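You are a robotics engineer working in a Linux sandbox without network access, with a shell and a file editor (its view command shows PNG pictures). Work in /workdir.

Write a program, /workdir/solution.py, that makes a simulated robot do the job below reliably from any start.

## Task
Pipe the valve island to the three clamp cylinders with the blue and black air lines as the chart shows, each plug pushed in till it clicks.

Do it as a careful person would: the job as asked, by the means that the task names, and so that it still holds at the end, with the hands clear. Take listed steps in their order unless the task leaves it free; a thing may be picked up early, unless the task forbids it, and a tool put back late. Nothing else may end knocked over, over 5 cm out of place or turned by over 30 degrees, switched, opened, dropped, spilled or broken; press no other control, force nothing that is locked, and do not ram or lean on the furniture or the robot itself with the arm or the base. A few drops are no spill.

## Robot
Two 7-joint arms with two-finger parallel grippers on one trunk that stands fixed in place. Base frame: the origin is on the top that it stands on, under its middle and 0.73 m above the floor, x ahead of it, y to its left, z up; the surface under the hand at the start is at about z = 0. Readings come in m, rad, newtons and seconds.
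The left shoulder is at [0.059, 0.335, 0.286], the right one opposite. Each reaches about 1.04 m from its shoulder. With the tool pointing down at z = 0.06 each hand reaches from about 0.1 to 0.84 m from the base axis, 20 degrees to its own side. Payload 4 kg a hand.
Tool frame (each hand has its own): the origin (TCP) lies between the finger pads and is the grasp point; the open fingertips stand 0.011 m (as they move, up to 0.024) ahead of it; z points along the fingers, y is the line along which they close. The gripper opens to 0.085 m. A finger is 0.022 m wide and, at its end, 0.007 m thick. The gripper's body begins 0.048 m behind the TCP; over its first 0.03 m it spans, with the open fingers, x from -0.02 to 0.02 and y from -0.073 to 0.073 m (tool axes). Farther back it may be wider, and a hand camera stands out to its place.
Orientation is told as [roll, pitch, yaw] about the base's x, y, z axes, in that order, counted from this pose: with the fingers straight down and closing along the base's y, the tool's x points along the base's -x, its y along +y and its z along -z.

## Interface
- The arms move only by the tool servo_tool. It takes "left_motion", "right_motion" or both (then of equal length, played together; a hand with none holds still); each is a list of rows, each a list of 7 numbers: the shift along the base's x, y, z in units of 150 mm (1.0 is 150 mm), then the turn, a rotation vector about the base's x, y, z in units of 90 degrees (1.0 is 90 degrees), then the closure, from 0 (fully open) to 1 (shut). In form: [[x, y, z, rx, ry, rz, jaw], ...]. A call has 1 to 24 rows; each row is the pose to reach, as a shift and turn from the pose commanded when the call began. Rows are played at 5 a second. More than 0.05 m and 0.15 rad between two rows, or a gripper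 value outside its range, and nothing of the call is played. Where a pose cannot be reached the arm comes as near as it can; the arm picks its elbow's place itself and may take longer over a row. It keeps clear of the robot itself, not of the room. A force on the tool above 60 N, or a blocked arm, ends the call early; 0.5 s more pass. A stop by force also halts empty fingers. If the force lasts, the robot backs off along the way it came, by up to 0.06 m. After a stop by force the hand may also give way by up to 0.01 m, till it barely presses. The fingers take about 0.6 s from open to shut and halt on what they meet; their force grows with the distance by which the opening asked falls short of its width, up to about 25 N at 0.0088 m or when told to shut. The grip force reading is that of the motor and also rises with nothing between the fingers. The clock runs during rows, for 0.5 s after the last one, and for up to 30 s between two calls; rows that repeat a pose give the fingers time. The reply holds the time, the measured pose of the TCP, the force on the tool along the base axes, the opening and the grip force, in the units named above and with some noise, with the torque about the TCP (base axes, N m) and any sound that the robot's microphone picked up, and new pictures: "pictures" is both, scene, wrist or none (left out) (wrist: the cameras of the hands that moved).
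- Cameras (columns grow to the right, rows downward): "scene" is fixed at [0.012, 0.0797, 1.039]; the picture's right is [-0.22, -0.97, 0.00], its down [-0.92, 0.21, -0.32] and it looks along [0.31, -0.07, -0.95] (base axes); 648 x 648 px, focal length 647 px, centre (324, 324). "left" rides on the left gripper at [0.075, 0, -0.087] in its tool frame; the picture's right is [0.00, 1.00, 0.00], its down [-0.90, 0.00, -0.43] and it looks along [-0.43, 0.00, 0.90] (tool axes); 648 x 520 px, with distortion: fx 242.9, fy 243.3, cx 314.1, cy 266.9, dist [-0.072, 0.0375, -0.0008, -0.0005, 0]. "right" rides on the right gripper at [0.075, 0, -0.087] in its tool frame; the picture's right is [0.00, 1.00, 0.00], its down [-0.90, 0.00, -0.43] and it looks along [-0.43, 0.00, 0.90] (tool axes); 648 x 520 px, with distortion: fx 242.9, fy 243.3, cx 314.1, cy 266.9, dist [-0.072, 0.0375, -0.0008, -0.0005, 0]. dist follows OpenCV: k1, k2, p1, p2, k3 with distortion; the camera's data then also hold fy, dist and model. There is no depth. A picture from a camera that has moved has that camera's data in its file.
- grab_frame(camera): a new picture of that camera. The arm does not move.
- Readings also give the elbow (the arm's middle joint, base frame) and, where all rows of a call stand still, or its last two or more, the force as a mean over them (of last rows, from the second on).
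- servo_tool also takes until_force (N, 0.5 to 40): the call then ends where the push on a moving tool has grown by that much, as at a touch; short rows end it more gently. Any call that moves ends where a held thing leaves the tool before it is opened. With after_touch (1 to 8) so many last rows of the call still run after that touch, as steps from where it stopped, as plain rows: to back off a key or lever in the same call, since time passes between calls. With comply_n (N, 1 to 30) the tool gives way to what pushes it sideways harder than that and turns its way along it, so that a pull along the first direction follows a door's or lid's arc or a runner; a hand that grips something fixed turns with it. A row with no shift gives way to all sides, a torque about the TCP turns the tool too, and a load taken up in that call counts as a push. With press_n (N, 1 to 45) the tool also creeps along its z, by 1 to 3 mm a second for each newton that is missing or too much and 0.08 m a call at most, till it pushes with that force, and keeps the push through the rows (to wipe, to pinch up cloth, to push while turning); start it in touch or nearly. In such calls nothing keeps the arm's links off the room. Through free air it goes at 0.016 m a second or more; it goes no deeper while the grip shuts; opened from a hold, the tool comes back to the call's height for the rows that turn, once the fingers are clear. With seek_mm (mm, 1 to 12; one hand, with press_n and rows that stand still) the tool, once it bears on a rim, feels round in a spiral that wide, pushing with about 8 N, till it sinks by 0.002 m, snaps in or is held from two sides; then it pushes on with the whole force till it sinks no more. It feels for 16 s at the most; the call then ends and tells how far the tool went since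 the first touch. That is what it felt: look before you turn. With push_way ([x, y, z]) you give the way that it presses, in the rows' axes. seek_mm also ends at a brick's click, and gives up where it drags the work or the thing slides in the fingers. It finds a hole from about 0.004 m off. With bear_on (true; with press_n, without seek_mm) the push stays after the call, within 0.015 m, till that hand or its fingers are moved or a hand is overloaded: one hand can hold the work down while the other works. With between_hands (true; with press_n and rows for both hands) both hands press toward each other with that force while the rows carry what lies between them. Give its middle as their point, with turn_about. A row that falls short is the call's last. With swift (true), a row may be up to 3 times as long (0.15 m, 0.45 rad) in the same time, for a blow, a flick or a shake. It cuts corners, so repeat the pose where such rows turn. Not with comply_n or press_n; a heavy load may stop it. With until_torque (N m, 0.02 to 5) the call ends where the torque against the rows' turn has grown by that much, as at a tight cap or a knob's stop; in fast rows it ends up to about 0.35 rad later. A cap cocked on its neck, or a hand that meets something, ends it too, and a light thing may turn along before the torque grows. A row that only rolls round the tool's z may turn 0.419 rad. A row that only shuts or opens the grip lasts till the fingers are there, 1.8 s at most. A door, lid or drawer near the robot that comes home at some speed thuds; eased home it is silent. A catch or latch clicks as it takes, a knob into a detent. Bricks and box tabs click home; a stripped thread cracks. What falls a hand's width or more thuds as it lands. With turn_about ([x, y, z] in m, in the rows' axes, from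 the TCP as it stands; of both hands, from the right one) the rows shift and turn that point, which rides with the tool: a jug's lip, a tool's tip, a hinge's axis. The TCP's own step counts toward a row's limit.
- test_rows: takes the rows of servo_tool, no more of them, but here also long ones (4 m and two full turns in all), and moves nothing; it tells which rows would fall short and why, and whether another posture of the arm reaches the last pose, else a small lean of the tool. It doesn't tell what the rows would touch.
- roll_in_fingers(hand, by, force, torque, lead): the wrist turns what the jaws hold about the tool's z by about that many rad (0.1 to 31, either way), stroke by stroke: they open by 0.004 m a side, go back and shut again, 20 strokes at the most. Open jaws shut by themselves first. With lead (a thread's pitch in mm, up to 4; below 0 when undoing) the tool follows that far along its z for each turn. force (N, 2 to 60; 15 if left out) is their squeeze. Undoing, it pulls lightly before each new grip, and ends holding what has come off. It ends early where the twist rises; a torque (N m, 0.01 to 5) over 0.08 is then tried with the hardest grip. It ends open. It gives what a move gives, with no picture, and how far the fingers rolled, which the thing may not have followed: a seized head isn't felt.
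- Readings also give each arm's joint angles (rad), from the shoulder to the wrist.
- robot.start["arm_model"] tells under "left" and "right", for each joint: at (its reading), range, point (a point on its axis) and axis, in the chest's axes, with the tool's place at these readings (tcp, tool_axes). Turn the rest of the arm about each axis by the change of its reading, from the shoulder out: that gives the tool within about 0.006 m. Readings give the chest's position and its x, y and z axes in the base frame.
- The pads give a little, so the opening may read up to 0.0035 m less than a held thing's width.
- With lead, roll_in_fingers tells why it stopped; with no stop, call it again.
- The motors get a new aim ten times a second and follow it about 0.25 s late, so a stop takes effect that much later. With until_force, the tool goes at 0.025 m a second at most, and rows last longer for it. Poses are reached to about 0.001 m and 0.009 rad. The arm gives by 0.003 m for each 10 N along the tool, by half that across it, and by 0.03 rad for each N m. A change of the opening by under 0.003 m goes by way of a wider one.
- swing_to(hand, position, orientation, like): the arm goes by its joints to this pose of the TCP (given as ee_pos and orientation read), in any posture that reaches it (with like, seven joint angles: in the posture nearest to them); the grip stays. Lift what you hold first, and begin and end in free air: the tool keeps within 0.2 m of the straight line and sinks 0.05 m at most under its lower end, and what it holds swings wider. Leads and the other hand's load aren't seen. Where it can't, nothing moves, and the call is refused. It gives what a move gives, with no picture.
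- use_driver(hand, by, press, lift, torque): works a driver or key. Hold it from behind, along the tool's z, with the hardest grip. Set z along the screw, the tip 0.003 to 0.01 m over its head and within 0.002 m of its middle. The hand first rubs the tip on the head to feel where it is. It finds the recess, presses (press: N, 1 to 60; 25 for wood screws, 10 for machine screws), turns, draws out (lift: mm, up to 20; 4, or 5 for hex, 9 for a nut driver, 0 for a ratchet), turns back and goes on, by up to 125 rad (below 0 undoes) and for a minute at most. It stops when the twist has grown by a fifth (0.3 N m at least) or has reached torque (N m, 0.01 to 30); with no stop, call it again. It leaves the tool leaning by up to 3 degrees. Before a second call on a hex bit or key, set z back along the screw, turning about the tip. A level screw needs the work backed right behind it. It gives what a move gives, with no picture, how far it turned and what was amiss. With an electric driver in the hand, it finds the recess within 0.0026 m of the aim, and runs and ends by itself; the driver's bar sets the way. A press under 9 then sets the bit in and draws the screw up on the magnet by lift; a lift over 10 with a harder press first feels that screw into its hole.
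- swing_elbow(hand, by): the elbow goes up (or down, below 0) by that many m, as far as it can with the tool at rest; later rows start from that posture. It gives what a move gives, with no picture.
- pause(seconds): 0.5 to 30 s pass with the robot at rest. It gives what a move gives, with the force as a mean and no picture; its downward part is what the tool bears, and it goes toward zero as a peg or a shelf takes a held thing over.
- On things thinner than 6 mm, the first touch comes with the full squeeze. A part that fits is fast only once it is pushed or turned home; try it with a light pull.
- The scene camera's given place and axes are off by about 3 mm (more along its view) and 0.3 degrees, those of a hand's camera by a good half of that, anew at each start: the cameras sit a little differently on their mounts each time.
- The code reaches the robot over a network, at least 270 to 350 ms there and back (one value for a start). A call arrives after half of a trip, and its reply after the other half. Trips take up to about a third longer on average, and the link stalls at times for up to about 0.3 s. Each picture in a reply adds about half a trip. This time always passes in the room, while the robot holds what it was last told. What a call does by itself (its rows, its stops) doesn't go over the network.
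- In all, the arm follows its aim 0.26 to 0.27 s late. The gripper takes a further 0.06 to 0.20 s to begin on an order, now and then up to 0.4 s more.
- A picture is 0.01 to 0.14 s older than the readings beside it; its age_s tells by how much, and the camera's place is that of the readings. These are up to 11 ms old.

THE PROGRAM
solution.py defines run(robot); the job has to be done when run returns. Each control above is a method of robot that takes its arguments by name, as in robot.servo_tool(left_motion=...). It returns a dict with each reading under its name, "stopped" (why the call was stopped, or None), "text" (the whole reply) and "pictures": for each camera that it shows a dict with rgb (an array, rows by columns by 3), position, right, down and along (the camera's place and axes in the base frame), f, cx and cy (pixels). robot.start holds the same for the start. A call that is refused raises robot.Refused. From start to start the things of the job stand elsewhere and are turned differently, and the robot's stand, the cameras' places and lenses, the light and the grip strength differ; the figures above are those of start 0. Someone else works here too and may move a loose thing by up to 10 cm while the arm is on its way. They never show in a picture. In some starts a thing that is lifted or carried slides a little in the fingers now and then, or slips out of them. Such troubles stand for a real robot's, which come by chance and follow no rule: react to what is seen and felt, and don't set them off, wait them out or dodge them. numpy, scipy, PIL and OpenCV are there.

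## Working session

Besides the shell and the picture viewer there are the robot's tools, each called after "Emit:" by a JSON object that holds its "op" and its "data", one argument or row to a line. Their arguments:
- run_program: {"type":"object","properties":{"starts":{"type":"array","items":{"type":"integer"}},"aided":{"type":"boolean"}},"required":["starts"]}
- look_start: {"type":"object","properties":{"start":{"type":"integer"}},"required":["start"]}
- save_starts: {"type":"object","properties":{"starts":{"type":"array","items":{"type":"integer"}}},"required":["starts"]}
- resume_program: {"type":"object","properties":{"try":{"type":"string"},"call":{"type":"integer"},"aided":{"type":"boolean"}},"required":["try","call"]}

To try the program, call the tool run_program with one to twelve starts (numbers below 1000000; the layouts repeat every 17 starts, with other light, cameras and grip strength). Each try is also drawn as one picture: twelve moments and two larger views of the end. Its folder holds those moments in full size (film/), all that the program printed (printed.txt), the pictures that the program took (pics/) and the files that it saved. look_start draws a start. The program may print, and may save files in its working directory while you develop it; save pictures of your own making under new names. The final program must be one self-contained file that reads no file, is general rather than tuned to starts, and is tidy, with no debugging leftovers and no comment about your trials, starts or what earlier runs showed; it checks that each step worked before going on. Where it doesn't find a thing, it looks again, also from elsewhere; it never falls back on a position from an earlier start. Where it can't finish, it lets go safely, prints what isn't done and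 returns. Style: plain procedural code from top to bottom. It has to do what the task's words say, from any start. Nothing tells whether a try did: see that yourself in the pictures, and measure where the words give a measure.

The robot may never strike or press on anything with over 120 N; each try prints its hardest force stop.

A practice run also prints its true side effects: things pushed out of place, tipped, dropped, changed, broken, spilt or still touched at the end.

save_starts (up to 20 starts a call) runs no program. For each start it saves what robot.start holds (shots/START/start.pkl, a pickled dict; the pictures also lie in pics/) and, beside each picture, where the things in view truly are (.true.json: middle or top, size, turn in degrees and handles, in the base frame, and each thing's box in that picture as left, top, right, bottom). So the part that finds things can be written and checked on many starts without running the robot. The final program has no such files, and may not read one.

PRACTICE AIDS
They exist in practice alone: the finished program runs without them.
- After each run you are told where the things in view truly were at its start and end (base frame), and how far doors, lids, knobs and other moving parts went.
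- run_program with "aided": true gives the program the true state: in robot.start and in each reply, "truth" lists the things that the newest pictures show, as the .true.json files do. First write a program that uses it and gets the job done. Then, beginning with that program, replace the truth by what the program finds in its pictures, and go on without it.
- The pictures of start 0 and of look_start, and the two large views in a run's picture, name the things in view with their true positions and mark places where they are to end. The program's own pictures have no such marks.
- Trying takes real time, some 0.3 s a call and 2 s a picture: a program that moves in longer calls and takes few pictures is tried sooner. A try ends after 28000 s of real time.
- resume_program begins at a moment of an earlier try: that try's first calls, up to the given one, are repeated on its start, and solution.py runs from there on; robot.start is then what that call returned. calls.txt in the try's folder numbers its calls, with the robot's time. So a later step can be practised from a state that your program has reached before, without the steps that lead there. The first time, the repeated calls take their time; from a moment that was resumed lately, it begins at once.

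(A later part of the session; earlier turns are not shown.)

Emit:
{"op": "run_program", "data": {
  "starts": [0]
}}

```text
start 0: the program ran to its end; ended at 778 s after 272 calls; force stops 0; side effects: none; picture: runs/011_start0/film.png
truly, at the start (base frame, m): blue air line middle [0.194, -0.091, 0.003]; blue air plug middle [0.232, 0.176, 0.007], turned -8.0 degrees; blue air plug middle [0.155, -0.358, 0.007], turned 172.0 degrees; black air line middle [0.389, 0.07, 0.003]; black air plug middle [0.321, 0.33, 0.007], turned 12.0 degrees; black air plug middle [0.438, -0.193, 0.007], turned -180.0 degrees; black air line middle [0.278, -0.044, 0.003]; black air plug middle [0.293, 0.226, 0.007], turned 2.0 degrees; black air plug middle [0.267, -0.313, 0.007], turned 177.0 degrees; blue air line middle [0.384, 0.067, 0.003]; blue air plug middle [0.392, 0.33, 0.007], turned 16.0 degrees; blue air plug middle [0.326, -0.194, 0.007], turned 164.0 degrees; black air line middle [0.303, 0.013, 0.003]; black air plug middle [0.229, 0.272, 0.007], turned 11.0 degrees; black air plug middle [0.369, -0.248, 0.007], turned -164.0 degrees; blue air line middle [0.403, -0.074, 0.004]
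truly, at the end (base frame, m): blue air line middle [0.193, -0.091, 0.003]; blue air plug middle [0.227, 0.177, 0.007], turned -5.0 degrees; blue air plug middle [0.155, -0.358, 0.007], turned 172.0 degrees; black air line middle [0.406, -0.063, 0.009]; black air plug middle [0.432, -0.142, 0.009], turned -133.0 degrees; black air plug middle [0.391, -0.18, 0.008], turned -51.0 degrees; black air line middle [0.405, -0.175, 0.008]; black air plug middle [0.308, -0.001, 0.008], turned 79.0 degrees; black air plug middle [0.265, -0.246, 0.007], turned 84.0 degrees; blue air line middle [0.381, 0.062, 0.004]; blue air plug middle [0.394, 0.329, 0.007], turned 5.0 degrees; blue air plug middle [0.325, -0.202, 0.007], turned 168.0 degrees; black air line middle [0.411, -0.148, 0.009]; black air plug middle [0.406, -0.217, 0.012], turned 13.0 degrees; black air plug middle [0.365, -0.142, 0.01], turned 21.0 degrees; blue air line middle [0.353, -0.019, 0.007]
plugged 1 rounds 22 popped True
```

```bash
cd /workdir; grep -v "^  #" runs/011_start0/log.txt | cut -c1-200; cat runs/011_start0/printed.txt | tail
```

```text
unit fits [0.085, 0.139, 0.08]
unit fits [0.063, 0.096, 0.156]
bearings [0.4752, -0.172] 0.5267 True [[0.1, -0.5, 1.4], [2.0, -1.4, -1.3]]
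first end [(-2.4, 'C OUT', [0.432, -0.332], 0.48, -6), (-2.35, '5', [0.368, 0.173], 0.36, -7), (-2.32, '6', [0.321, 0.325], 0.43, -5)]
close look [([-0.2, -0.6], 0, 0.45)]
ring [1.0436, -1.8263] 0.6378
depth [-11.3359, -1.832, 18.5]
seek depth [-11.0359, -1.932, 18.9]
=== round 0 socket C OUT result False
first end [(-2.34, '5', [0.367, 0.184], 0.36, -8), (-2.32, '6', [0.321, 0.325], 0.43, -6), (-2.29, '5', [0.393, 0.325], 0.48, -10)]
close look [([0.3, 2.2], -1, 0.55)]
ring [0.8745, -1.1843] 0.5612
depth [-16.4359, -1.032, 18.4]
seek depth [-8.7359, -1.132, 21.8]
=== round 1 socket 5 result False
first end [(-2.32, '6', [0.321, 0.326], 0.42, -7), (-2.29, '5', [0.393, 0.325], 0.48, -10), (-2.27, 'C OUT', [0.328, -0.187], 0.35, -10)]
close look [([1.3, 1.1], -6, 0.45)]
ring [0.756, -1.5191] 0.6335
depth [-10.8359, -1.032, 19.5]
=== round 2 socket 6 result True
second end 6 B IN [(-48, 460, None), (-91, 415, [0.367, -0.242]), (-91, 425, [0.269, -0.307])]
drag right 0.03 [0.4354, -0.3765, 0.0254] to [0.33, -0.2865, 0.0254]
=== round 3 socket B IN result False
second end 6 B IN [(-51, 460, None), (-90, 430, [0.268, -0.307]), (-92, 415, [0.366, -0.241])]
drag right 0.11 [0.4194, -0.2962, 0.0254] to [0.305, -0.2062, 0.0254]
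=== round 4 socket B IN result True
second end 6 B IN [(-39, 500, None), (-64, 525, [0.401, 0.046]), (-66, 525, [0.402, 0.019])]
drag right 0.12 [0.3557, -0.2049, 0.0254] to [0.33, -0.0249, 0.0254]
=== round 5 socket B IN result True
second end 6 B IN [(-7, 510, [0.268, -0.307]), (-8, 485, [0.222, 0.3]), (-17, 500, None)]
drag right 0.04 [0.2726, -0.2461, 0.0274] to [0.38, -0.2461, 0.0274]
=== round 6 socket B IN result True
second end 6 B IN [(-8, 505, [0.345, -0.313]), (-9, 480, [0.222, 0.3]), (-17, 500, None)]
close look [([-1.0, -3.9], 10, 0.42)]
taut 0.535 False
=== round 7 socket B IN result False
second end 6 B IN [(-10, 475, [0.225, 0.289]), (-17, 490, None), (-41, 560, [0.236, -0.259])]
drag left 0.05 [0.2315, 0.2158, 0.0274] to [0.355, -0.0842, 0.0274]
=== round 8 socket B IN result False
second end 6 B IN [(-10, 475, [0.225, 0.289]), (-12, 495, [0.237, -0.26]), (-17, 490, None)]
drag left 0.03 [0.2313, 0.2328, 0.0277] to [0.38, -0.0672, 0.0277]
=== round 9 socket B IN result True
second end 6 B IN [(-9, 490, [0.314, 0.021]), (-10, 480, [0.335, 0.016]), (-10, 510, [0.3, 0.055])]
close look []
=== round 10 socket B IN result False
second end 6 B IN [(-11, 485, [0.336, 0.016]), (-12, 525, [0.236, -0.26]), (-13, 530, [0.37, -0.021])]
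close look [([-5.0, 2.0], -1, 0.33)]
taut 0.5336 False
=== round 11 socket B IN result False
second end 6 B IN [(-13, 485, [0.411, -0.131]), (-18, 530, [0.362, -0.075]), (-22, 500, None)]
close look []
=== round 12 socket B IN result False
second end 6 B IN [(-16, 485, [0.411, -0.131]), (-18, 550, [0.235, -0.261]), (-20, 495, None)]
close look [([-0.2, -1.7], 0, 0.23)]
=== round 13 socket B IN result False
second end 6 B IN [(-14, 495, [0.364, -0.076]), (-16, 490, [0.418, -0.124]), (-21, 500, None)]
close look []
=== round 14 socket B IN result False
second end 6 B IN [(-15, 500, [0.401, -0.205]), (-17, 495, [0.418, -0.125]), (-20, 530, [0.364, -0.076])]
close look []
=== round 15 socket B IN result False
second end 6 B IN [(-16, 495, [0.364, -0.076]), (-16, 495, [0.418, -0.124]), (-18, 465, [0.402, -0.202])]
close look [([0.4, -2.2], 1, 0.24)]
=== round 16 socket B IN result False
second end 6 B IN [(-13, 535, [0.234, -0.263]), (-17, 495, [0.366, -0.075]), (-17, 480, [0.413, -0.124])]
drag right 0.09 [0.3322, -0.3109, 0.0254] to [0.405, -0.1909, 0.0254]
=== round 17 socket B IN result True
second end 6 B IN [(-14, 495, [0.309, 0.042]), (-14, 515, [0.292, -0.238]), (-17, 485, [0.413, -0.124])]
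close look [([0.5, -1.4], -18, 0.38)]
taut 0.5339 False
=== round 18 socket B IN result False
second end 6 B IN [(-10, 510, [0.381, -0.153]), (-12, 510, [0.273, -0.246]), (-19, 495, None)]
close look [([0.0, -1.1], 2, 0.38)]
=== round 19 socket B IN result False
second end 6 B IN [(-12, 490, [0.388, -0.153]), (-20, 535, [0.462, -0.22]), (-21, 460, [0.426, -0.114])]
close look [([-3.4, -3.5], 9, 0.43)]
=== round 20 socket B IN result False
second end 6 B IN [(-13, 500, [0.388, -0.153]), (-17, 535, [0.462, -0.219]), (-21, 460, [0.425, -0.114])]
drag left 0.2 [0.4087, 0.0225, 0.0254] to [0.38, -0.0975, 0.0254]
=== round 21 socket B IN result True
second end 6 B IN [(-18, 465, [0.433, -0.272]), (-20, 445, [0.451, -0.259]), (-21, 540, [0.408, -0.221])]
plugged 1 rounds 22 popped True
```

```bash
cd /workdir; ls; wc -l dev/*.py; cat dev/p1_core.py dev/p2_table.py
```

```text
__pycache__
dev
pics
runs
shots
solution.py
start0
v
   47 dev/base.py
   32 dev/cam.py
   45 dev/debug.py
   39 dev/ev1.py
   18 dev/ev2.py
   21 dev/ev3.py
   28 dev/lib.py
   16 dev/main.py
   17 dev/mont.py
  129 dev/p1_core.py
  150 dev/p2_table.py
   93 dev/p3_unit.py
  138 dev/p4_arms.py
  316 dev/p5_job.py
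   30 dev/x1.py
   84 dev/x2.py
   82 dev/x3.py
 1285 total
import itertools

import cv2
import numpy as np
from scipy.spatial.transform import Rotation

HANDS = ("left", "right")
SIDE = {"left": 1.0, "right": -1.0}
DOWN = np.diag([-1.0, 1.0, -1.0])
UP = np.array([0.0, 0.0, 1.0])
OPEN, PLUG_OPENING, TUBE_OPENING, HOVER = 0.085, 0.024, 0.018, 0.055
CAMERA_MOUNT = np.array([0.075, 0.0, -0.0875])
SHOULDER, WRIST = np.array([0.06, 0.335, 0.286]), 0.31

# A plug: hex body, a stem in front and a ferrule behind. Its place is the middle of the body.
BODY_HALF, BODY_RADIUS, BODY_FLAT = 0.0125, 0.008, 0.007
STEM_END, FERRULE_END = 0.0255, 0.0195
TUBE_RADIUS, LINE_LENGTH, TRACE_STEP = 0.002, 0.495, 0.005
COLOURS = ("blue", "black")

# The unit, measured from the mouths of its sockets (x) and the middle of cylinder B (y).
SOCKET_Z, RING_RADIUS = 0.042, 0.0063
CAP_Z, CAP_BACK = 0.099, 0.019
CHART_FOOT, CHART_LEAN = 0.026, np.radians(30)
SOCKET_Y = {str(n + 1): 0.378 - 0.037 * n for n in range(6)}
SOCKET_Y.update({f"{name} {port}": y + dy for name, y in zip("ABC", (0.087, 0.0, -0.087))
                 for port, dy in (("OUT", 0.0185), ("IN", -0.0185))})
UNIT_ENDS = (-0.137, 0.426)

RANDOM = np.random.default_rng(0)


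# ---------------------------------------------------------------- geometry

def heading(yaw):
    return np.stack([np.cos(yaw), np.sin(yaw)], axis=-1)


def wrap(angle):
    return (angle + np.pi) % (2 * np.pi) - np.pi


def tool_axes(yaw=0.0, tilt=0.0, lean=0.0):
    """Fingers down, the camera on the side opposite to yaw. The wrist tilts to the camera's side and leans to its right."""
    return Rotation.from_euler("xyz", [lean, -tilt, yaw]).as_matrix() @ DOWN


def tool_pose(reply, hand):
    return np.array(reply[hand + "_ee_pos"]), Rotation.from_euler("xyz", reply[hand + "_orientation"]).as_matrix() @ DOWN


def refine(score, start, spread, rounds=9):
    """Maximises score, which rates many parameter rows at once, with a shrinking cloud of samples."""
    best, spread = np.array(start, float), np.array(spread, float)
    for _ in range(rounds):
        cloud = best + spread * RANDOM.uniform(-1, 1, (240, len(best)))
        cloud[0] = best
        best = cloud[np.argsort(score(cloud))[-4:]].mean(axis=0)
        spread = spread * 0.62
    return best, float(score(best[None])[0])


def project(view, points):
    local = (np.asarray(points) - view["position"]) @ view["axes"].T
    depth = np.maximum(local[..., 2], 1e-3)
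    x, y = local[..., 0] / depth, local[..., 1] / depth
    k1, k2, p1, p2, k3 = view["dist"]
    r2 = x * x + y * y
    gain = 1 + r2 * (k1 + r2 * (k2 + r2 * k3))
    u = x * gain + 2 * p1 * x * y + p2 * (r2 + 2 * x * x)
    v = y * gain + p1 * (r2 + 2 * y * y) + 2 * p2 * x * y
    return np.stack([view["cx"] + view["f"] * u, view["cy"] + view["fy"] * v], axis=-1)


def sample(image, pixels):
    """Bilinear samples of image at an array (n, m, 2) of (column, row)."""
    return cv2.remap(image, pixels.astype(np.float32), None, cv2.INTER_LINEAR, borderMode=cv2.BORDER_REPLICATE)


def make_view(reply, hand, mount):
    picture = reply["pictures"][hand]
    tcp, turn = tool_pose(reply, hand)
    return {"rgb": picture["rgb"].astype(np.float32), "tcp": tcp, "turn": turn, "position": tcp + turn @ mount,
            "axes": np.array([picture["right"], picture["down"], picture["along"]]),
            "f": picture["f"], "fy": picture.get("fy", picture["f"]), "cx": picture["cx"], "cy": picture["cy"],
            "dist": picture.get("dist", np.zeros(5)), "gap": reply[hand + "_finger_gap"]}


def finger_reach(gap):
    """How far the fingertips stand ahead of the TCP at this opening."""
    return np.sqrt(0.0571 ** 2 - (gap / 2 - 0.0049) ** 2) - 0.0326


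def in_sight(view, pixels):
    """Which pixels lie inside the picture and beside the gripper."""
    half, tip = view["gap"] / 2, finger_reach(view["gap"])
    marks = np.array([[0.012, half, tip], [-0.011, half - 0.002, tip], [-0.011, half, tip - 0.035], [0, 0, tip]])
    near, far, root, middle = project(view, view["tcp"] + marks @ view["turn"].T)
    column, row = pixels[..., 0], pixels[..., 1]
    between = (np.abs(column - middle[0]) < far[0] - middle[0]) & (row < root[1])
    return (column > 1) & (column < view["rgb"].shape[1] - 2) & (row > 1) & ((row < near[1] - 2) | between)


def edge_points(edges, count=8, offset=0.0005):
    """Points just inside and just outside straight edges, each given as (from, to, outward)."""
    start, end, outward = np.array(edges, float).transpose(1, 0, 2)[:, :, None]
    on = start + (end - start) * np.linspace(0, 1, count)[:, None]
    return (on - offset * outward).reshape(-1, 3), (on + offset * outward).reshape(-1, 3)


def fit_mount(views):
    """The camera's place on the hand, from the outline of the open fingertips in some of its pictures."""
    view = views[-1]
    bright = np.log(cv2.GaussianBlur(np.max([v["rgb"].mean(axis=2) for v in views], axis=0), (0, 0), 0.8) + 20)
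    half, edges = view["gap"] / 2, []
    for s in (-1, 1):
        edges += [([0.0085, s * (half + 0.001), 0.011], [0.0085, s * (half + 0.006), 0.011], [0.6, 0, 0.8]),
                  ([0.0085, s * (half + 0.001), 0.011], [0.0085, s * (half + 0.006), 0.011], [0.6, 0, 0.8]),
                  ([0.006, s * half, 0.011], [-0.006, s * half, 0.011], [0, -s, 0]),
                  ([-0.0107, s * half, 0.005], [-0.0107, s * half, -0.018], [0, -s, 0])]
    inside, outside = edge_points(edges)

    def score(mounts):
        seen = [sample(bright, project(view, view["position"] + (points - mounts[:, None]) @ view["turn"].T))
                for points in (inside, outside)]
        return np.tanh(3 * (seen[1] - seen[0])).mean(axis=1) + 2 * (seen[1] - seen[0]).mean(axis=1)

    tries = [refine(score, CAMERA_MOUNT, [0.005, 0.005, 0.006], 11) for _ in range(4)]
    return max(tries, key=lambda t: t[1])[0]


# ---------------------------------------------------------------- the table from above

def top_view(views, xs, ys, height):
    """The views redrawn on a level plane at 1 mm a cell: rows run along x, columns along y.

    Each layer holds the colours, the cells in sight, and how much farther they are than from the nearest camera."""
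    x, y = np.meshgrid(np.arange(xs[0], xs[1], 0.001), np.arange(ys[0], ys[1], 0.001), indexing="ij")
    points = np.stack([x, y, np.full_like(x, height)], axis=-1)
    layers = []
    for view in views:
        pixels = project(view, points)
        seen = in_sight(view, pixels)
        layers.append((sample(view["rgb"], pixels), seen, np.linalg.norm(points - view["position"], axis=-1) + ~seen))
    nearest = np.min([distance for _, _, distance in layers], axis=0)
    return x, y, [(rgb, seen, distance - nearest) for rgb, seen, distance in layers]


def off_table(cell, x, y):
    """Where the unit, the wall, the arms' feet and the post stand."""
    across = y - cell["unit"][1]
    unit = (x > cell["unit"][0]) & (across > UNIT_ENDS[0] - 0.004) & (across < UNIT_ENDS[1] + 0.004)
    feet = np.hypot(x - SHOULDER[0], np.abs(y) - SHOULDER[1]) < 0.056
    return unit | feet | (y > cell["wall"] - 0.012) | ((x < 0.105) & (np.abs(y) < 0.06))


def disc(width):
    return cv2.getStructuringElement(cv2.MORPH_ELLIPSE, (width, width))


def rate_cells(rgb, seen):
    """How dark, blue and black each cell is against the table around it, and how like a tube of each colour."""
    filled = cv2.blur(rgb * seen[..., None], (91, 91)) / (cv2.blur(seen.astype(np.float32), (91, 91))[..., None] + 1e-4)
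    rgb = np.where(seen[..., None], rgb, filled).clip(0, 255)
    closed = cv2.morphologyEx(cv2.GaussianBlur(rgb, (0, 0), 1.5), cv2.MORPH_CLOSE, np.ones((21, 21), np.uint8))
    ratio = rgb / (np.maximum(cv2.blur(closed, (7, 7)), cv2.medianBlur(rgb.astype(np.uint8), 51)) + 1)
    dark = seen * (1 - ratio[..., 0]).clip(0, 1)
    tint = 1.5 * (ratio[..., 2] - ratio[..., 0]).clip(0, 1)
    maps = {"dark": dark, "blue": np.minimum(dark, tint), "black": (dark - tint).clip(0, 1)}
    thin = dark - 0.7 * cv2.morphologyEx(dark, cv2.MORPH_OPEN, disc(15))
    for colour in COLOURS:
        maps[colour + " tube"] = cv2.GaussianBlur((np.minimum(maps[colour], thin) / 0.35).clip(0, 1), (0, 0), 0.8)
    return maps


def map_table(cell, views, xs, ys, height=BODY_FLAT):
    """Maps of the table from the nearest view. Tubes come from both views where they meet, so that a raised one has no gap."""
    x, y, layers = top_view(views, xs, ys, height)
    table = {"origin": np.array([xs[0], ys[0]])}
    for rgb, seen, farther in layers:
        for name, values in rate_cells(rgb, seen & ~off_table(cell, x, y)).items():
            table[name] = np.maximum(table.get(name, 0), values * (farther <= (0.07 if "tube" in name else 0)))
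    return table


def read_map(table, layer, points):
    """Values of a map at an array (n, m, 2) of places (x, y)."""
    return sample(table[layer], ((points - table["origin"]) / 0.001)[..., ::-1])


def patch(along, across):
    """A grid of (along, across) offsets given in mm, mirrored about the axis."""
    return np.array([(a, s * c) for s in (-1, 1) for a in along for c in across]) / 1000


def around(poses, offsets):
    """The offsets set out from each pose (x, y, yaw)."""
    ahead, left = heading(poses[:, 2:3]), heading(poses[:, 2:3] + np.pi / 2)
    return poses[:, None, :2] + ahead * offsets[:, :1] + left * offsets[:, 1:]


def fit_plug(table, colour, place):
    """The pose of a plug's body near place, and how like a plug it is. Its top may glare, so its flanks count most."""
    parts = [(patch(range(-10, 11, 2), (5, 6.5)), 0.7, 0.3), (patch(range(-10, 11, 4), (1, 3)), 0.15, 0),
             (patch((-11.5, 11.5), (1, 3)), 0.15, 0), (patch(range(-10, 11, 2), (10,)), -0.5, 0),
             (patch((-17, 17), (6, 8)), -0.5, 0)]

    def score(poses):
        total = 0
        for offsets, weight, lopsided in parts:
            sides = np.minimum(read_map(table, colour, around(poses, offsets)), 0.55).reshape(len(poses), 2, -1).mean(axis=2)
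            total = total + weight * sides.mean(axis=1) - lopsided * np.abs(sides[:, 0] - sides[:, 1])
        return total

    shifts = np.linspace(-0.006, 0.006, 5)
    first = np.stack(np.meshgrid(place[0] + shifts, place[1] + shifts, np.arange(0, np.pi, np.pi / 12)), axis=-1).reshape(-1, 3)
    return refine(score, first[np.argmax(score(first))], [0.004, 0.004, 0.3], 8)


def tail_strength(table, colour, pose):
    """How plainly a tube leaves the ferrule at the back of this pose."""
    bends, shifts = np.meshgrid(np.linspace(-14, 14, 15), np.linspace(-0.002, 0.002, 3))
    back = np.r_[np.arange(0.021, 0.026, 0.001), np.arange(0.026, 0.05, 0.003)]
    sideways = shifts.reshape(-1, 1) + bends.reshape(-1, 1) * (back - 0.012) ** 2
    offsets = np.stack([-np.broadcast_to(back, sideways.shape), sideways], axis=-1).reshape(-1, 2)
    values = read_map(table, colour + " tube", around(pose[None], offsets)).reshape(sideways.shape)
    return float((values.mean(axis=1) - 0.006 * np.abs(bends.ravel())).max())


def find_plugs(table):
    """The plugs that lie on the table, each with its colour, place and the yaw that its stem points to.

    One with a tube at both ends is listed both ways round."""
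    bodies = []
    for colour in COLOURS:
        solid = cv2.morphologyEx(cv2.blur(table[colour], (3, 3)), cv2.MORPH_CLOSE, disc(9))
        core = cv2.GaussianBlur(cv2.erode(solid, disc(11)), (0, 0), 3)
        for _ in range(40):
            row, column = np.unravel_index(np.argmax(core), core.shape)
            if core[row, column] < 0.11:
                break
            cv2.circle(core, (int(column), int(row)), 10, 0, -1)
            bodies.append((colour, *fit_plug(table, colour, table["origin"] + 0.001 * np.array([row, column]))))
    plugs = []
    for colour, pose, fit in sorted(bodies, key=lambda body: -body[2]):
        if fit > 0.2 and all(np.linalg.norm(pose[:2] - plug["place"]) > 0.0135 for plug in plugs):
            tails = {yaw: tail_strength(table, colour, np.r_[pose[:2], yaw]) for yaw in (wrap(pose[2]), wrap(pose[2] + np.pi))}
            plugs += [{"colour": colour, "place": pose[:2], "yaw": yaw, "fit": fit}
                      for yaw, tail in tails.items() if tail > max(tails.values()) - 0.3]
    return plugs


def tail_of(plug):
    return plug["place"] - FERRULE_END * heading(plug["yaw"])


def trace(table, colour, start, yaw, plugs):
    """Follows a tube for a line's length by beam search.

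    Gives (score, path, plug), best first: the best way to each of the plugs, and the best way that ends at none."""
    paths, yaws, scores = start[None, None], np.array([yaw]), np.zeros(1)
    turns = np.linspace(-0.48, 0.48, 9)
    ends = [(-np.inf, None, plug) for plug in plugs + [None]]
    for length in np.arange(TRACE_STEP, LINE_LENGTH + 0.07, TRACE_STEP):
        ahead = yaws[:, None] + turns
        tips = paths[:, -1:] + TRACE_STEP * heading(ahead)
        totals = (scores[:, None] + read_map(table, colour + " tube", tips) - 1 - 5 * turns ** 2).ravel()
        order = np.argsort(-totals)
        bins = np.round(np.column_stack([tips.reshape(-1, 2) / 0.002, ahead.ravel() / 0.2])) @ [1e6, 1e3, 1]
        keep = order[np.sort(np.unique(bins[order], return_index=True)[1])[:700]]
        paths = np.concatenate([paths[keep // len(turns)], tips.reshape(-1, 1, 2)[keep]], axis=1)
        yaws, scores = ahead.ravel()[keep], totals[keep]
        for n, (best, _, plug) in enumerate(ends if length > LINE_LENGTH - 0.09 else []):
            miss = 10 if plug is None else (np.linalg.norm(paths[:, -1] - tail_of(plug), axis=1) / 0.003
                                            + 2 * wrap(yaws - plug["yaw"]) ** 2)
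            ratings = scores - miss - ((length - LINE_LENGTH) / 0.02) ** 2
            if ratings.max() > best:
                ends[n] = (ratings.max(), paths[np.argmax(ratings)], plug)
    return sorted(ends, key=lambda end: -end[0])
```

```bash
cd /workdir; cat dev/p3_unit.py dev/p4_arms.py
```

```text
# ---------------------------------------------------------------- the unit, the wall and the chart

def socket_place(cell, socket):
    return np.array([cell["unit"][0], cell["unit"][1] + SOCKET_Y[socket], SOCKET_Z])


def fit_rings(views, unit, sockets, spread):
    """The unit's place near the given one that lays these sockets' blue rings on the pictures, and how well."""
    turns = np.linspace(0, 2 * np.pi, 16, endpoint=False)
    circle = np.column_stack([np.zeros(16), np.cos(turns), np.sin(turns)])
    middles = np.array([[0, SOCKET_Y[socket], SOCKET_Z] for socket in sockets])
    rings = [(middles[:, None] + radius * circle).reshape(-1, 3) for radius in (RING_RADIUS, 0.003, 0.0105)]
    blues = [cv2.GaussianBlur((v["rgb"][..., 2] - v["rgb"][..., 0]) / (v["rgb"].mean(axis=2) + 30), (0, 0), 0.8) for v in views]

    def score(units):
        shifts = np.pad(units, ((0, 0), (0, 1)))[:, None]
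        total = 0
        for view, blue in zip(views, blues):
            on, within, beyond = [sample(blue, project(view, shifts + ring)) for ring in rings]
            total = total + np.tanh(2 * (on - (within + beyond) / 2)).mean(axis=1)
        return total / len(views)

    return refine(score, unit, [spread, spread])


def find_unit(views):
    """The unit's place, from the cylinders' yellow caps and the sockets' rings; None if they don't show."""
    x, y, layers = top_view(views, (0.25, 0.75), (-0.65, 0.45), CAP_Z)
    caps = np.zeros((75, 281), np.float32)
    for middle in (53, 140, 227):
        caps[20:55, middle - 32:middle + 33] = 1
    yellow = np.max([seen * ((np.minimum(rgb[..., 0], 1.2 * rgb[..., 1]) - 1.3 * rgb[..., 2]) / 60).clip(0, 1)
                     for rgb, seen, _ in layers], axis=0)
    match = cv2.matchTemplate(yellow, caps - caps.mean(), cv2.TM_CCORR) / (caps.var() * caps.size)
    row, column = np.unravel_index(np.argmax(match), match.shape)
    if match[row, column] < 0.25:
        return None
    rated = []
    for slipped in np.clip([column - 87, column, column + 87], 0, match.shape[1] - 1):
        unit, fit = fit_rings(views, [x[row + 20, 0] - CAP_BACK, y[0, slipped + 140]], list(SOCKET_Y), 0.012)
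        rated.append((fit + 0.08 * match[row, slipped], unit))
    note("unit fits", [round(float(f[0]), 3) for f in rated])
    return max(rated, key=lambda found: found[0])[1]


def find_wall(view):
    """Where the table ends on the left: at the foot of a wall, or where this view ends."""
    x, y, [(rgb, seen, _)] = top_view([view], (view["tcp"][0] - 0.25, view["tcp"][0]), (view["tcp"][1], 0.9), 0.0)
    light = cv2.blur(np.log(rgb.mean(axis=2) + 10), (5, 9))
    both = seen[:, :-14] & seen[:, 14:]
    drop = np.quantile((light[:, :-14] - light[:, 14:]) * both, 0.4, axis=0)
    return y[0, 7 + np.argmax(drop)] if drop.max() > 0.08 else y[0, np.sum(both.mean(axis=0) > 0.7)]


def letter_shapes():
    """A, B and C as the chart prints them, at 1 mm a cell."""
    strokes = {"A": [[(2, 23), (12, 3), (22, 23)], [(6, 17), (18, 17)]],
               "B": [[(5, 3), (5, 22), (16, 22), (20, 18), (16, 12), (5, 12)], [(5, 3), (15, 3), (19, 7), (15, 12)]],
               "C": [[(20, 7), (13, 3), (6, 6), (4, 12), (6, 19), (13, 22), (20, 18)]]}
    shapes = {}
    for letter, lines in strokes.items():
        shape = cv2.polylines(np.zeros((26, 25), np.float32), [np.array(line) for line in lines], False, 1, 3)
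        shapes[letter] = cv2.GaussianBlur(shape, (0, 0), 1.2)
    return shapes


def read_chart(cell, view):
    """The chart's rows as (valve port, colour, cylinder port); None if the reading makes no sense."""
    up, across = np.meshgrid(np.arange(0.35, 0.07, -0.001), np.arange(0.14, -0.11, -0.001), indexing="ij")
    points = np.stack([cell["unit"][0] + CHART_FOOT + up * np.sin(CHART_LEAN), cell["unit"][1] + across,
                       up * np.cos(CHART_LEAN)], axis=-1)
    rgb = sample(view["rgb"], project(view, points))
    ink = 1 - rgb / (cv2.morphologyEx(rgb, cv2.MORPH_CLOSE, np.ones((13, 13), np.uint8)) + 1)
    middles = [round(18 + 35.4 * n) for n in range(6)]
    frames = np.zeros((214, 180), np.float32)
    for middle in middles:
        cv2.rectangle(frames, (40, middle - 14), (174, middle + 14), 1, 1)
        cv2.line(frames, (0, middle), (40, middle), 1, 4)
    match = cv2.matchTemplate(ink[..., 0].copy(), cv2.GaussianBlur(frames, (0, 0), 1.5), cv2.TM_CCOEFF)
    top, left = np.unravel_index(np.argmax(match), match.shape)
    chart = []
    for number, middle in enumerate(middles):
        row = ink[top + middle - 16:top + middle + 17, left:]
        likeness = {letter: cv2.matchTemplate(row[:, 48:81, 0].copy(), shape, cv2.TM_CCOEFF_NORMED).max()
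                    for letter, shape in letter_shapes().items()}
        long_word = row[8:25, 136:166, 0].mean() > 0.4 * row[8:25, 95:125, 0].mean()
        red, _, blue = row[14:19, 5:35].mean(axis=(0, 1))
        chart.append((str(number + 1), "blue" if blue < 0.7 * red else "black",
                      max(likeness, key=likeness.get) + (" OUT" if long_word else " IN")))
    sound = len({port for _, _, port in chart}) == 6 and [colour for _, colour, _ in chart].count("blue") == 3
    return chart if sound else None


# ---------------------------------------------------------------- room for the arms

def hand_outline(gap):
    """Points on the gripper, its camera and the wrist, in the tool frame."""
    half, tip = gap / 2, finger_reach(gap)
    profile = np.array([(0.011, half + 0.0075, tip), (0.011, half + 0.0075, tip - 0.035), (0.0135, half + 0.031, tip - 0.051),
                        (0.014, 0.064 + half / 5, -0.066), (0.04, 0.045, -0.085), (0.05, 0.05, -0.14), (0.05, 0.05, -0.3)])
    corners = np.linspace(profile[:-1], profile[1:], 4).reshape(-1, 3)
    camera = np.array([(0.102, 0.026, -0.085), (0.055, 0.026, -0.07), (0.11, 0.026, -0.11)])
    return np.vstack([corners * (x, y, 1) for x in (-1, 0, 1) for y in (-1, 1)] + [camera, camera * (1, -1, 1)])


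def clearance(cell, points):
    """The least distance from each set of points to the unit, its plugs, the chart, the wall and the robot's feet."""
    x, y = cell["unit"]
    boxes = [((x, y - 0.115, 0.033), (1, y + 0.388, 0.051)),
             ((x + 0.004, y + UNIT_ENDS[0], -1), (1, y + UNIT_ENDS[1], 0.008)),
             ((x + 0.009, y - 0.126, -1), (1, y + 0.41, 0.088)),
             ((x + CAP_BACK, y - 0.121, -1), (1, y + 0.121, CAP_Z)),
             ((-1, cell["wall"], -1), (1, 2, 2)), ((-1, -0.06, -1), (0.105, 0.06, 0.08)), ((-1, -0.06, -1), (0.07, 0.1, 2))]
    boxes += [((x + CHART_FOOT + z * np.tan(CHART_LEAN), y - 0.095, -1), (1, y + 0.34, z + 0.03))
              for z in np.arange(0.05, 0.31, 0.03)]
    boxes += [(socket_place(cell, socket) - (0.033, 0.008, 0.008), socket_place(cell, socket) + (0, 0.008, 0.008))
              for socket in cell["plugged"]]
    low, high = np.array(boxes).transpose(1, 0, 2)
    outside = np.maximum(low - points[..., None, :], points[..., None, :] - high)
    to_boxes = np.linalg.norm(outside.clip(0), axis=-1) + outside.max(axis=-1).clip(None, 0)
    to_feet = np.hypot(points[..., 0] - SHOULDER[0], np.abs(points[..., 1]) - SHOULDER[1]) - 0.055
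    return np.minimum(to_boxes.min(axis=-1), to_feet).min(axis=-1)


def has_room(cell, hand, place, axes, gap, margin=0.003):
    """Whether the hand fits there and the wrist is neither too near its shoulder nor too far."""
    span = np.linalg.norm(place - WRIST * axes[:, 2] - SHOULDER * (1, SIDE[hand], 1))
    return 0.26 < span < 0.7 and clearance(cell, place + hand_outline(gap) @ axes.T) > margin


def arm_frames(cell, hand, angles):
    """For rows of joint angles: a point on each joint, each joint's axis, the TCP and the tool's axes."""
    model = cell["arms"][hand]
    turn, shift = np.tile(np.eye(3), (len(angles), 1, 1)), np.tile(cell["now"]["chest position"], (len(angles), 1))
    points, spins = [], []
    for angle, at, axis, point in zip(angles.T, model["at"], np.array(model["axis"]), np.array(model["point"])):
        points.append(turn @ point + shift)
        spins.append(turn @ axis)
        turn = turn @ Rotation.from_rotvec(np.outer(angle - at, axis)).as_matrix()
        shift = points[-1] - turn @ point
    return np.stack(points, axis=1), np.stack(spins, axis=1), turn @ model["tcp"] + shift, turn @ np.transpose(model["tool_axes"])


def postures(cell, hand, place, axes):
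    """Joint angles that put the tool there, the most comfortable first."""
    now = np.array(cell["now"][hand + "_joint angles"])
    angles = RANDOM.uniform([-1.5, 0, -1.5, 1, -1, 0.5, -3], [1.5, 1, 1.5, 2.3, 1, 1.6, 3], (90, 7))
    angles[:10] = now + RANDOM.normal(0, 0.1, (10, 7))
    for _ in range(22):
        points, spins, tcp, turn = arm_frames(cell, hand, angles)
        miss = np.hstack([place - tcp, 0.3 * Rotation.from_matrix(axes @ turn.transpose(0, 2, 1)).as_rotvec()])
        effect = np.concatenate([np.cross(spins, tcp[:, None] - points), 0.3 * spins], axis=2)
        step = (effect @ np.linalg.solve(effect.transpose(0, 2, 1) @ effect + 1e-4 * np.eye(6), miss[..., None]))[..., 0]
        angles = wrap(angles + step / np.maximum(1, 2 * np.abs(step).max(axis=1, keepdims=True)))
    low, high = np.transpose(cell["arms"][hand]["range"])
    margin, elbow = np.minimum(angles - low, high - angles), points[:, 3]
    usable = (np.linalg.norm(miss, axis=1) < 0.001) & (margin.min(axis=1) > 0.04) & (elbow[:, 2] > 0.45)
    usable &= (elbow[:, 1] < cell["wall"] - 0.085) & (SIDE[hand] * elbow[:, 1] > 0.03)
    cost = (8 * ((0.4 - margin).clip(0) ** 2).sum(axis=1) + 0.1 * np.abs(angles - now).sum(axis=1) - 3 * elbow[:, 2]
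            + 6 * (elbow[:, 1] - cell["wall"] + 0.14).clip(0) + 3 * (0.2 - SIDE[hand] * elbow[:, 1]).clip(0))
    return [angles[n] for n in np.argsort(cost) if usable[n]]


def swing_is_clear(cell, hand, posture):
    """Whether the hand and the elbow stay clear while the joints go evenly to this posture."""
    way = np.linspace(cell["now"][hand + "_joint angles"], posture, 16)
    points, _, tcp, turn = arm_frames(cell, hand, way)
    outline = tcp[:, None] + hand_outline(cell["now"][hand + "_finger_gap"]) @ turn.transpose(0, 2, 1)
    room, elbow = clearance(cell, outline), points[:, 3, 1]
    return (room.min() > min(0.03, room[0] - 0.002, room[-1] - 0.002) and tcp[:, 2].min() > min(tcp[[0, -1], 2]) - 0.02
            and elbow.max() < max(cell["wall"] - 0.075, elbow[0] + 0.002))


# ---------------------------------------------------------------- moves

def call(cell, control, **arguments):
    """Runs one of the robot's controls; True if it went through."""
    try:
        cell["now"] = getattr(cell["robot"], control)(**arguments)
    except cell["robot"].Refused:
        return False
    cell["popped"] |= heard(cell, "pop")
    return not cell["now"]["stopped"]


def heard(cell, sound):
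    return sound in str(cell["now"].get("heard"))


def tcp_of(cell, hand):
    return tool_pose(cell["now"], hand)[0]


def slide(cell, hand, place=None, axes=None, gap=None, step=0.03, rest=0, **options):
    """Moves the tool in a straight line and the fingers to an opening; True if nothing stopped it."""
    if gap is not None:
        cell["jaw"][hand] = float(np.clip(1 - gap / OPEN, 0, 1))
    tcp, turn = tool_pose(cell["now"], hand)
    shift = np.zeros(3) if place is None else place - tcp
    spin = np.zeros(3) if axes is None else Rotation.from_matrix(axes @ turn.T).as_rotvec()
    count = int(np.clip(np.ceil(max(np.linalg.norm(shift) / step, np.linalg.norm(spin) / 0.13)), 1, 24 - rest))
    rows = [[*map(float, np.r_[shift / 0.15, spin / (np.pi / 2)] * n / count), cell["jaw"][hand]] for n in range(1, count + 1)]
    return call(cell, "servo_tool", **{hand + "_motion": rows + rows[-1:] * rest, "pictures": "none", **options})


def swing(cell, hand, place, axes, splits=2):
    """Takes the tool to a pose in free air by the joints, in a posture of our choosing; True if it got there."""
    options = postures(cell, hand, place, axes)
    orientation = Rotation.from_matrix(axes @ DOWN).as_euler("xyz").tolist()
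    for posture in [p for p in options[:10] if swing_is_clear(cell, hand, p)][:2]:
        if call(cell, "swing_to", hand=hand, position=np.array(place).tolist(), orientation=orientation, like=posture.tolist()):
            return True
    if not options or not splits:
        return False
    halfway = (np.array(cell["now"][hand + "_joint angles"]) + options[0]) / 2
    middle = (tcp_of(cell, hand) + place) / 2
    middle = np.array([np.clip(middle[0], 0.3, cell["unit"][0] - 0.1), middle[1], middle[2] + 0.02])
    ahead = -arm_frames(cell, hand, halfway[None])[3][0, :, 0]
    return (swing(cell, hand, middle, tool_axes(np.arctan2(ahead[1], ahead[0])), splits - 1)
            and swing(cell, hand, place, axes, splits - 1))


def look(cell, hands, gap=None):
    """New views from the cameras of these hands, which stand still for it."""
    if gap is not None:
        cell["jaw"].update(dict.fromkeys(hands, 1 - gap / OPEN))
    rows = {hand + "_motion": [[0.0] * 6 + [cell["jaw"][hand]]] for hand in hands}
    call(cell, "servo_tool", pictures="wrist", **rows)
    return [make_view(cell["now"], hand, cell["mount"][hand]) for hand in hands]
```

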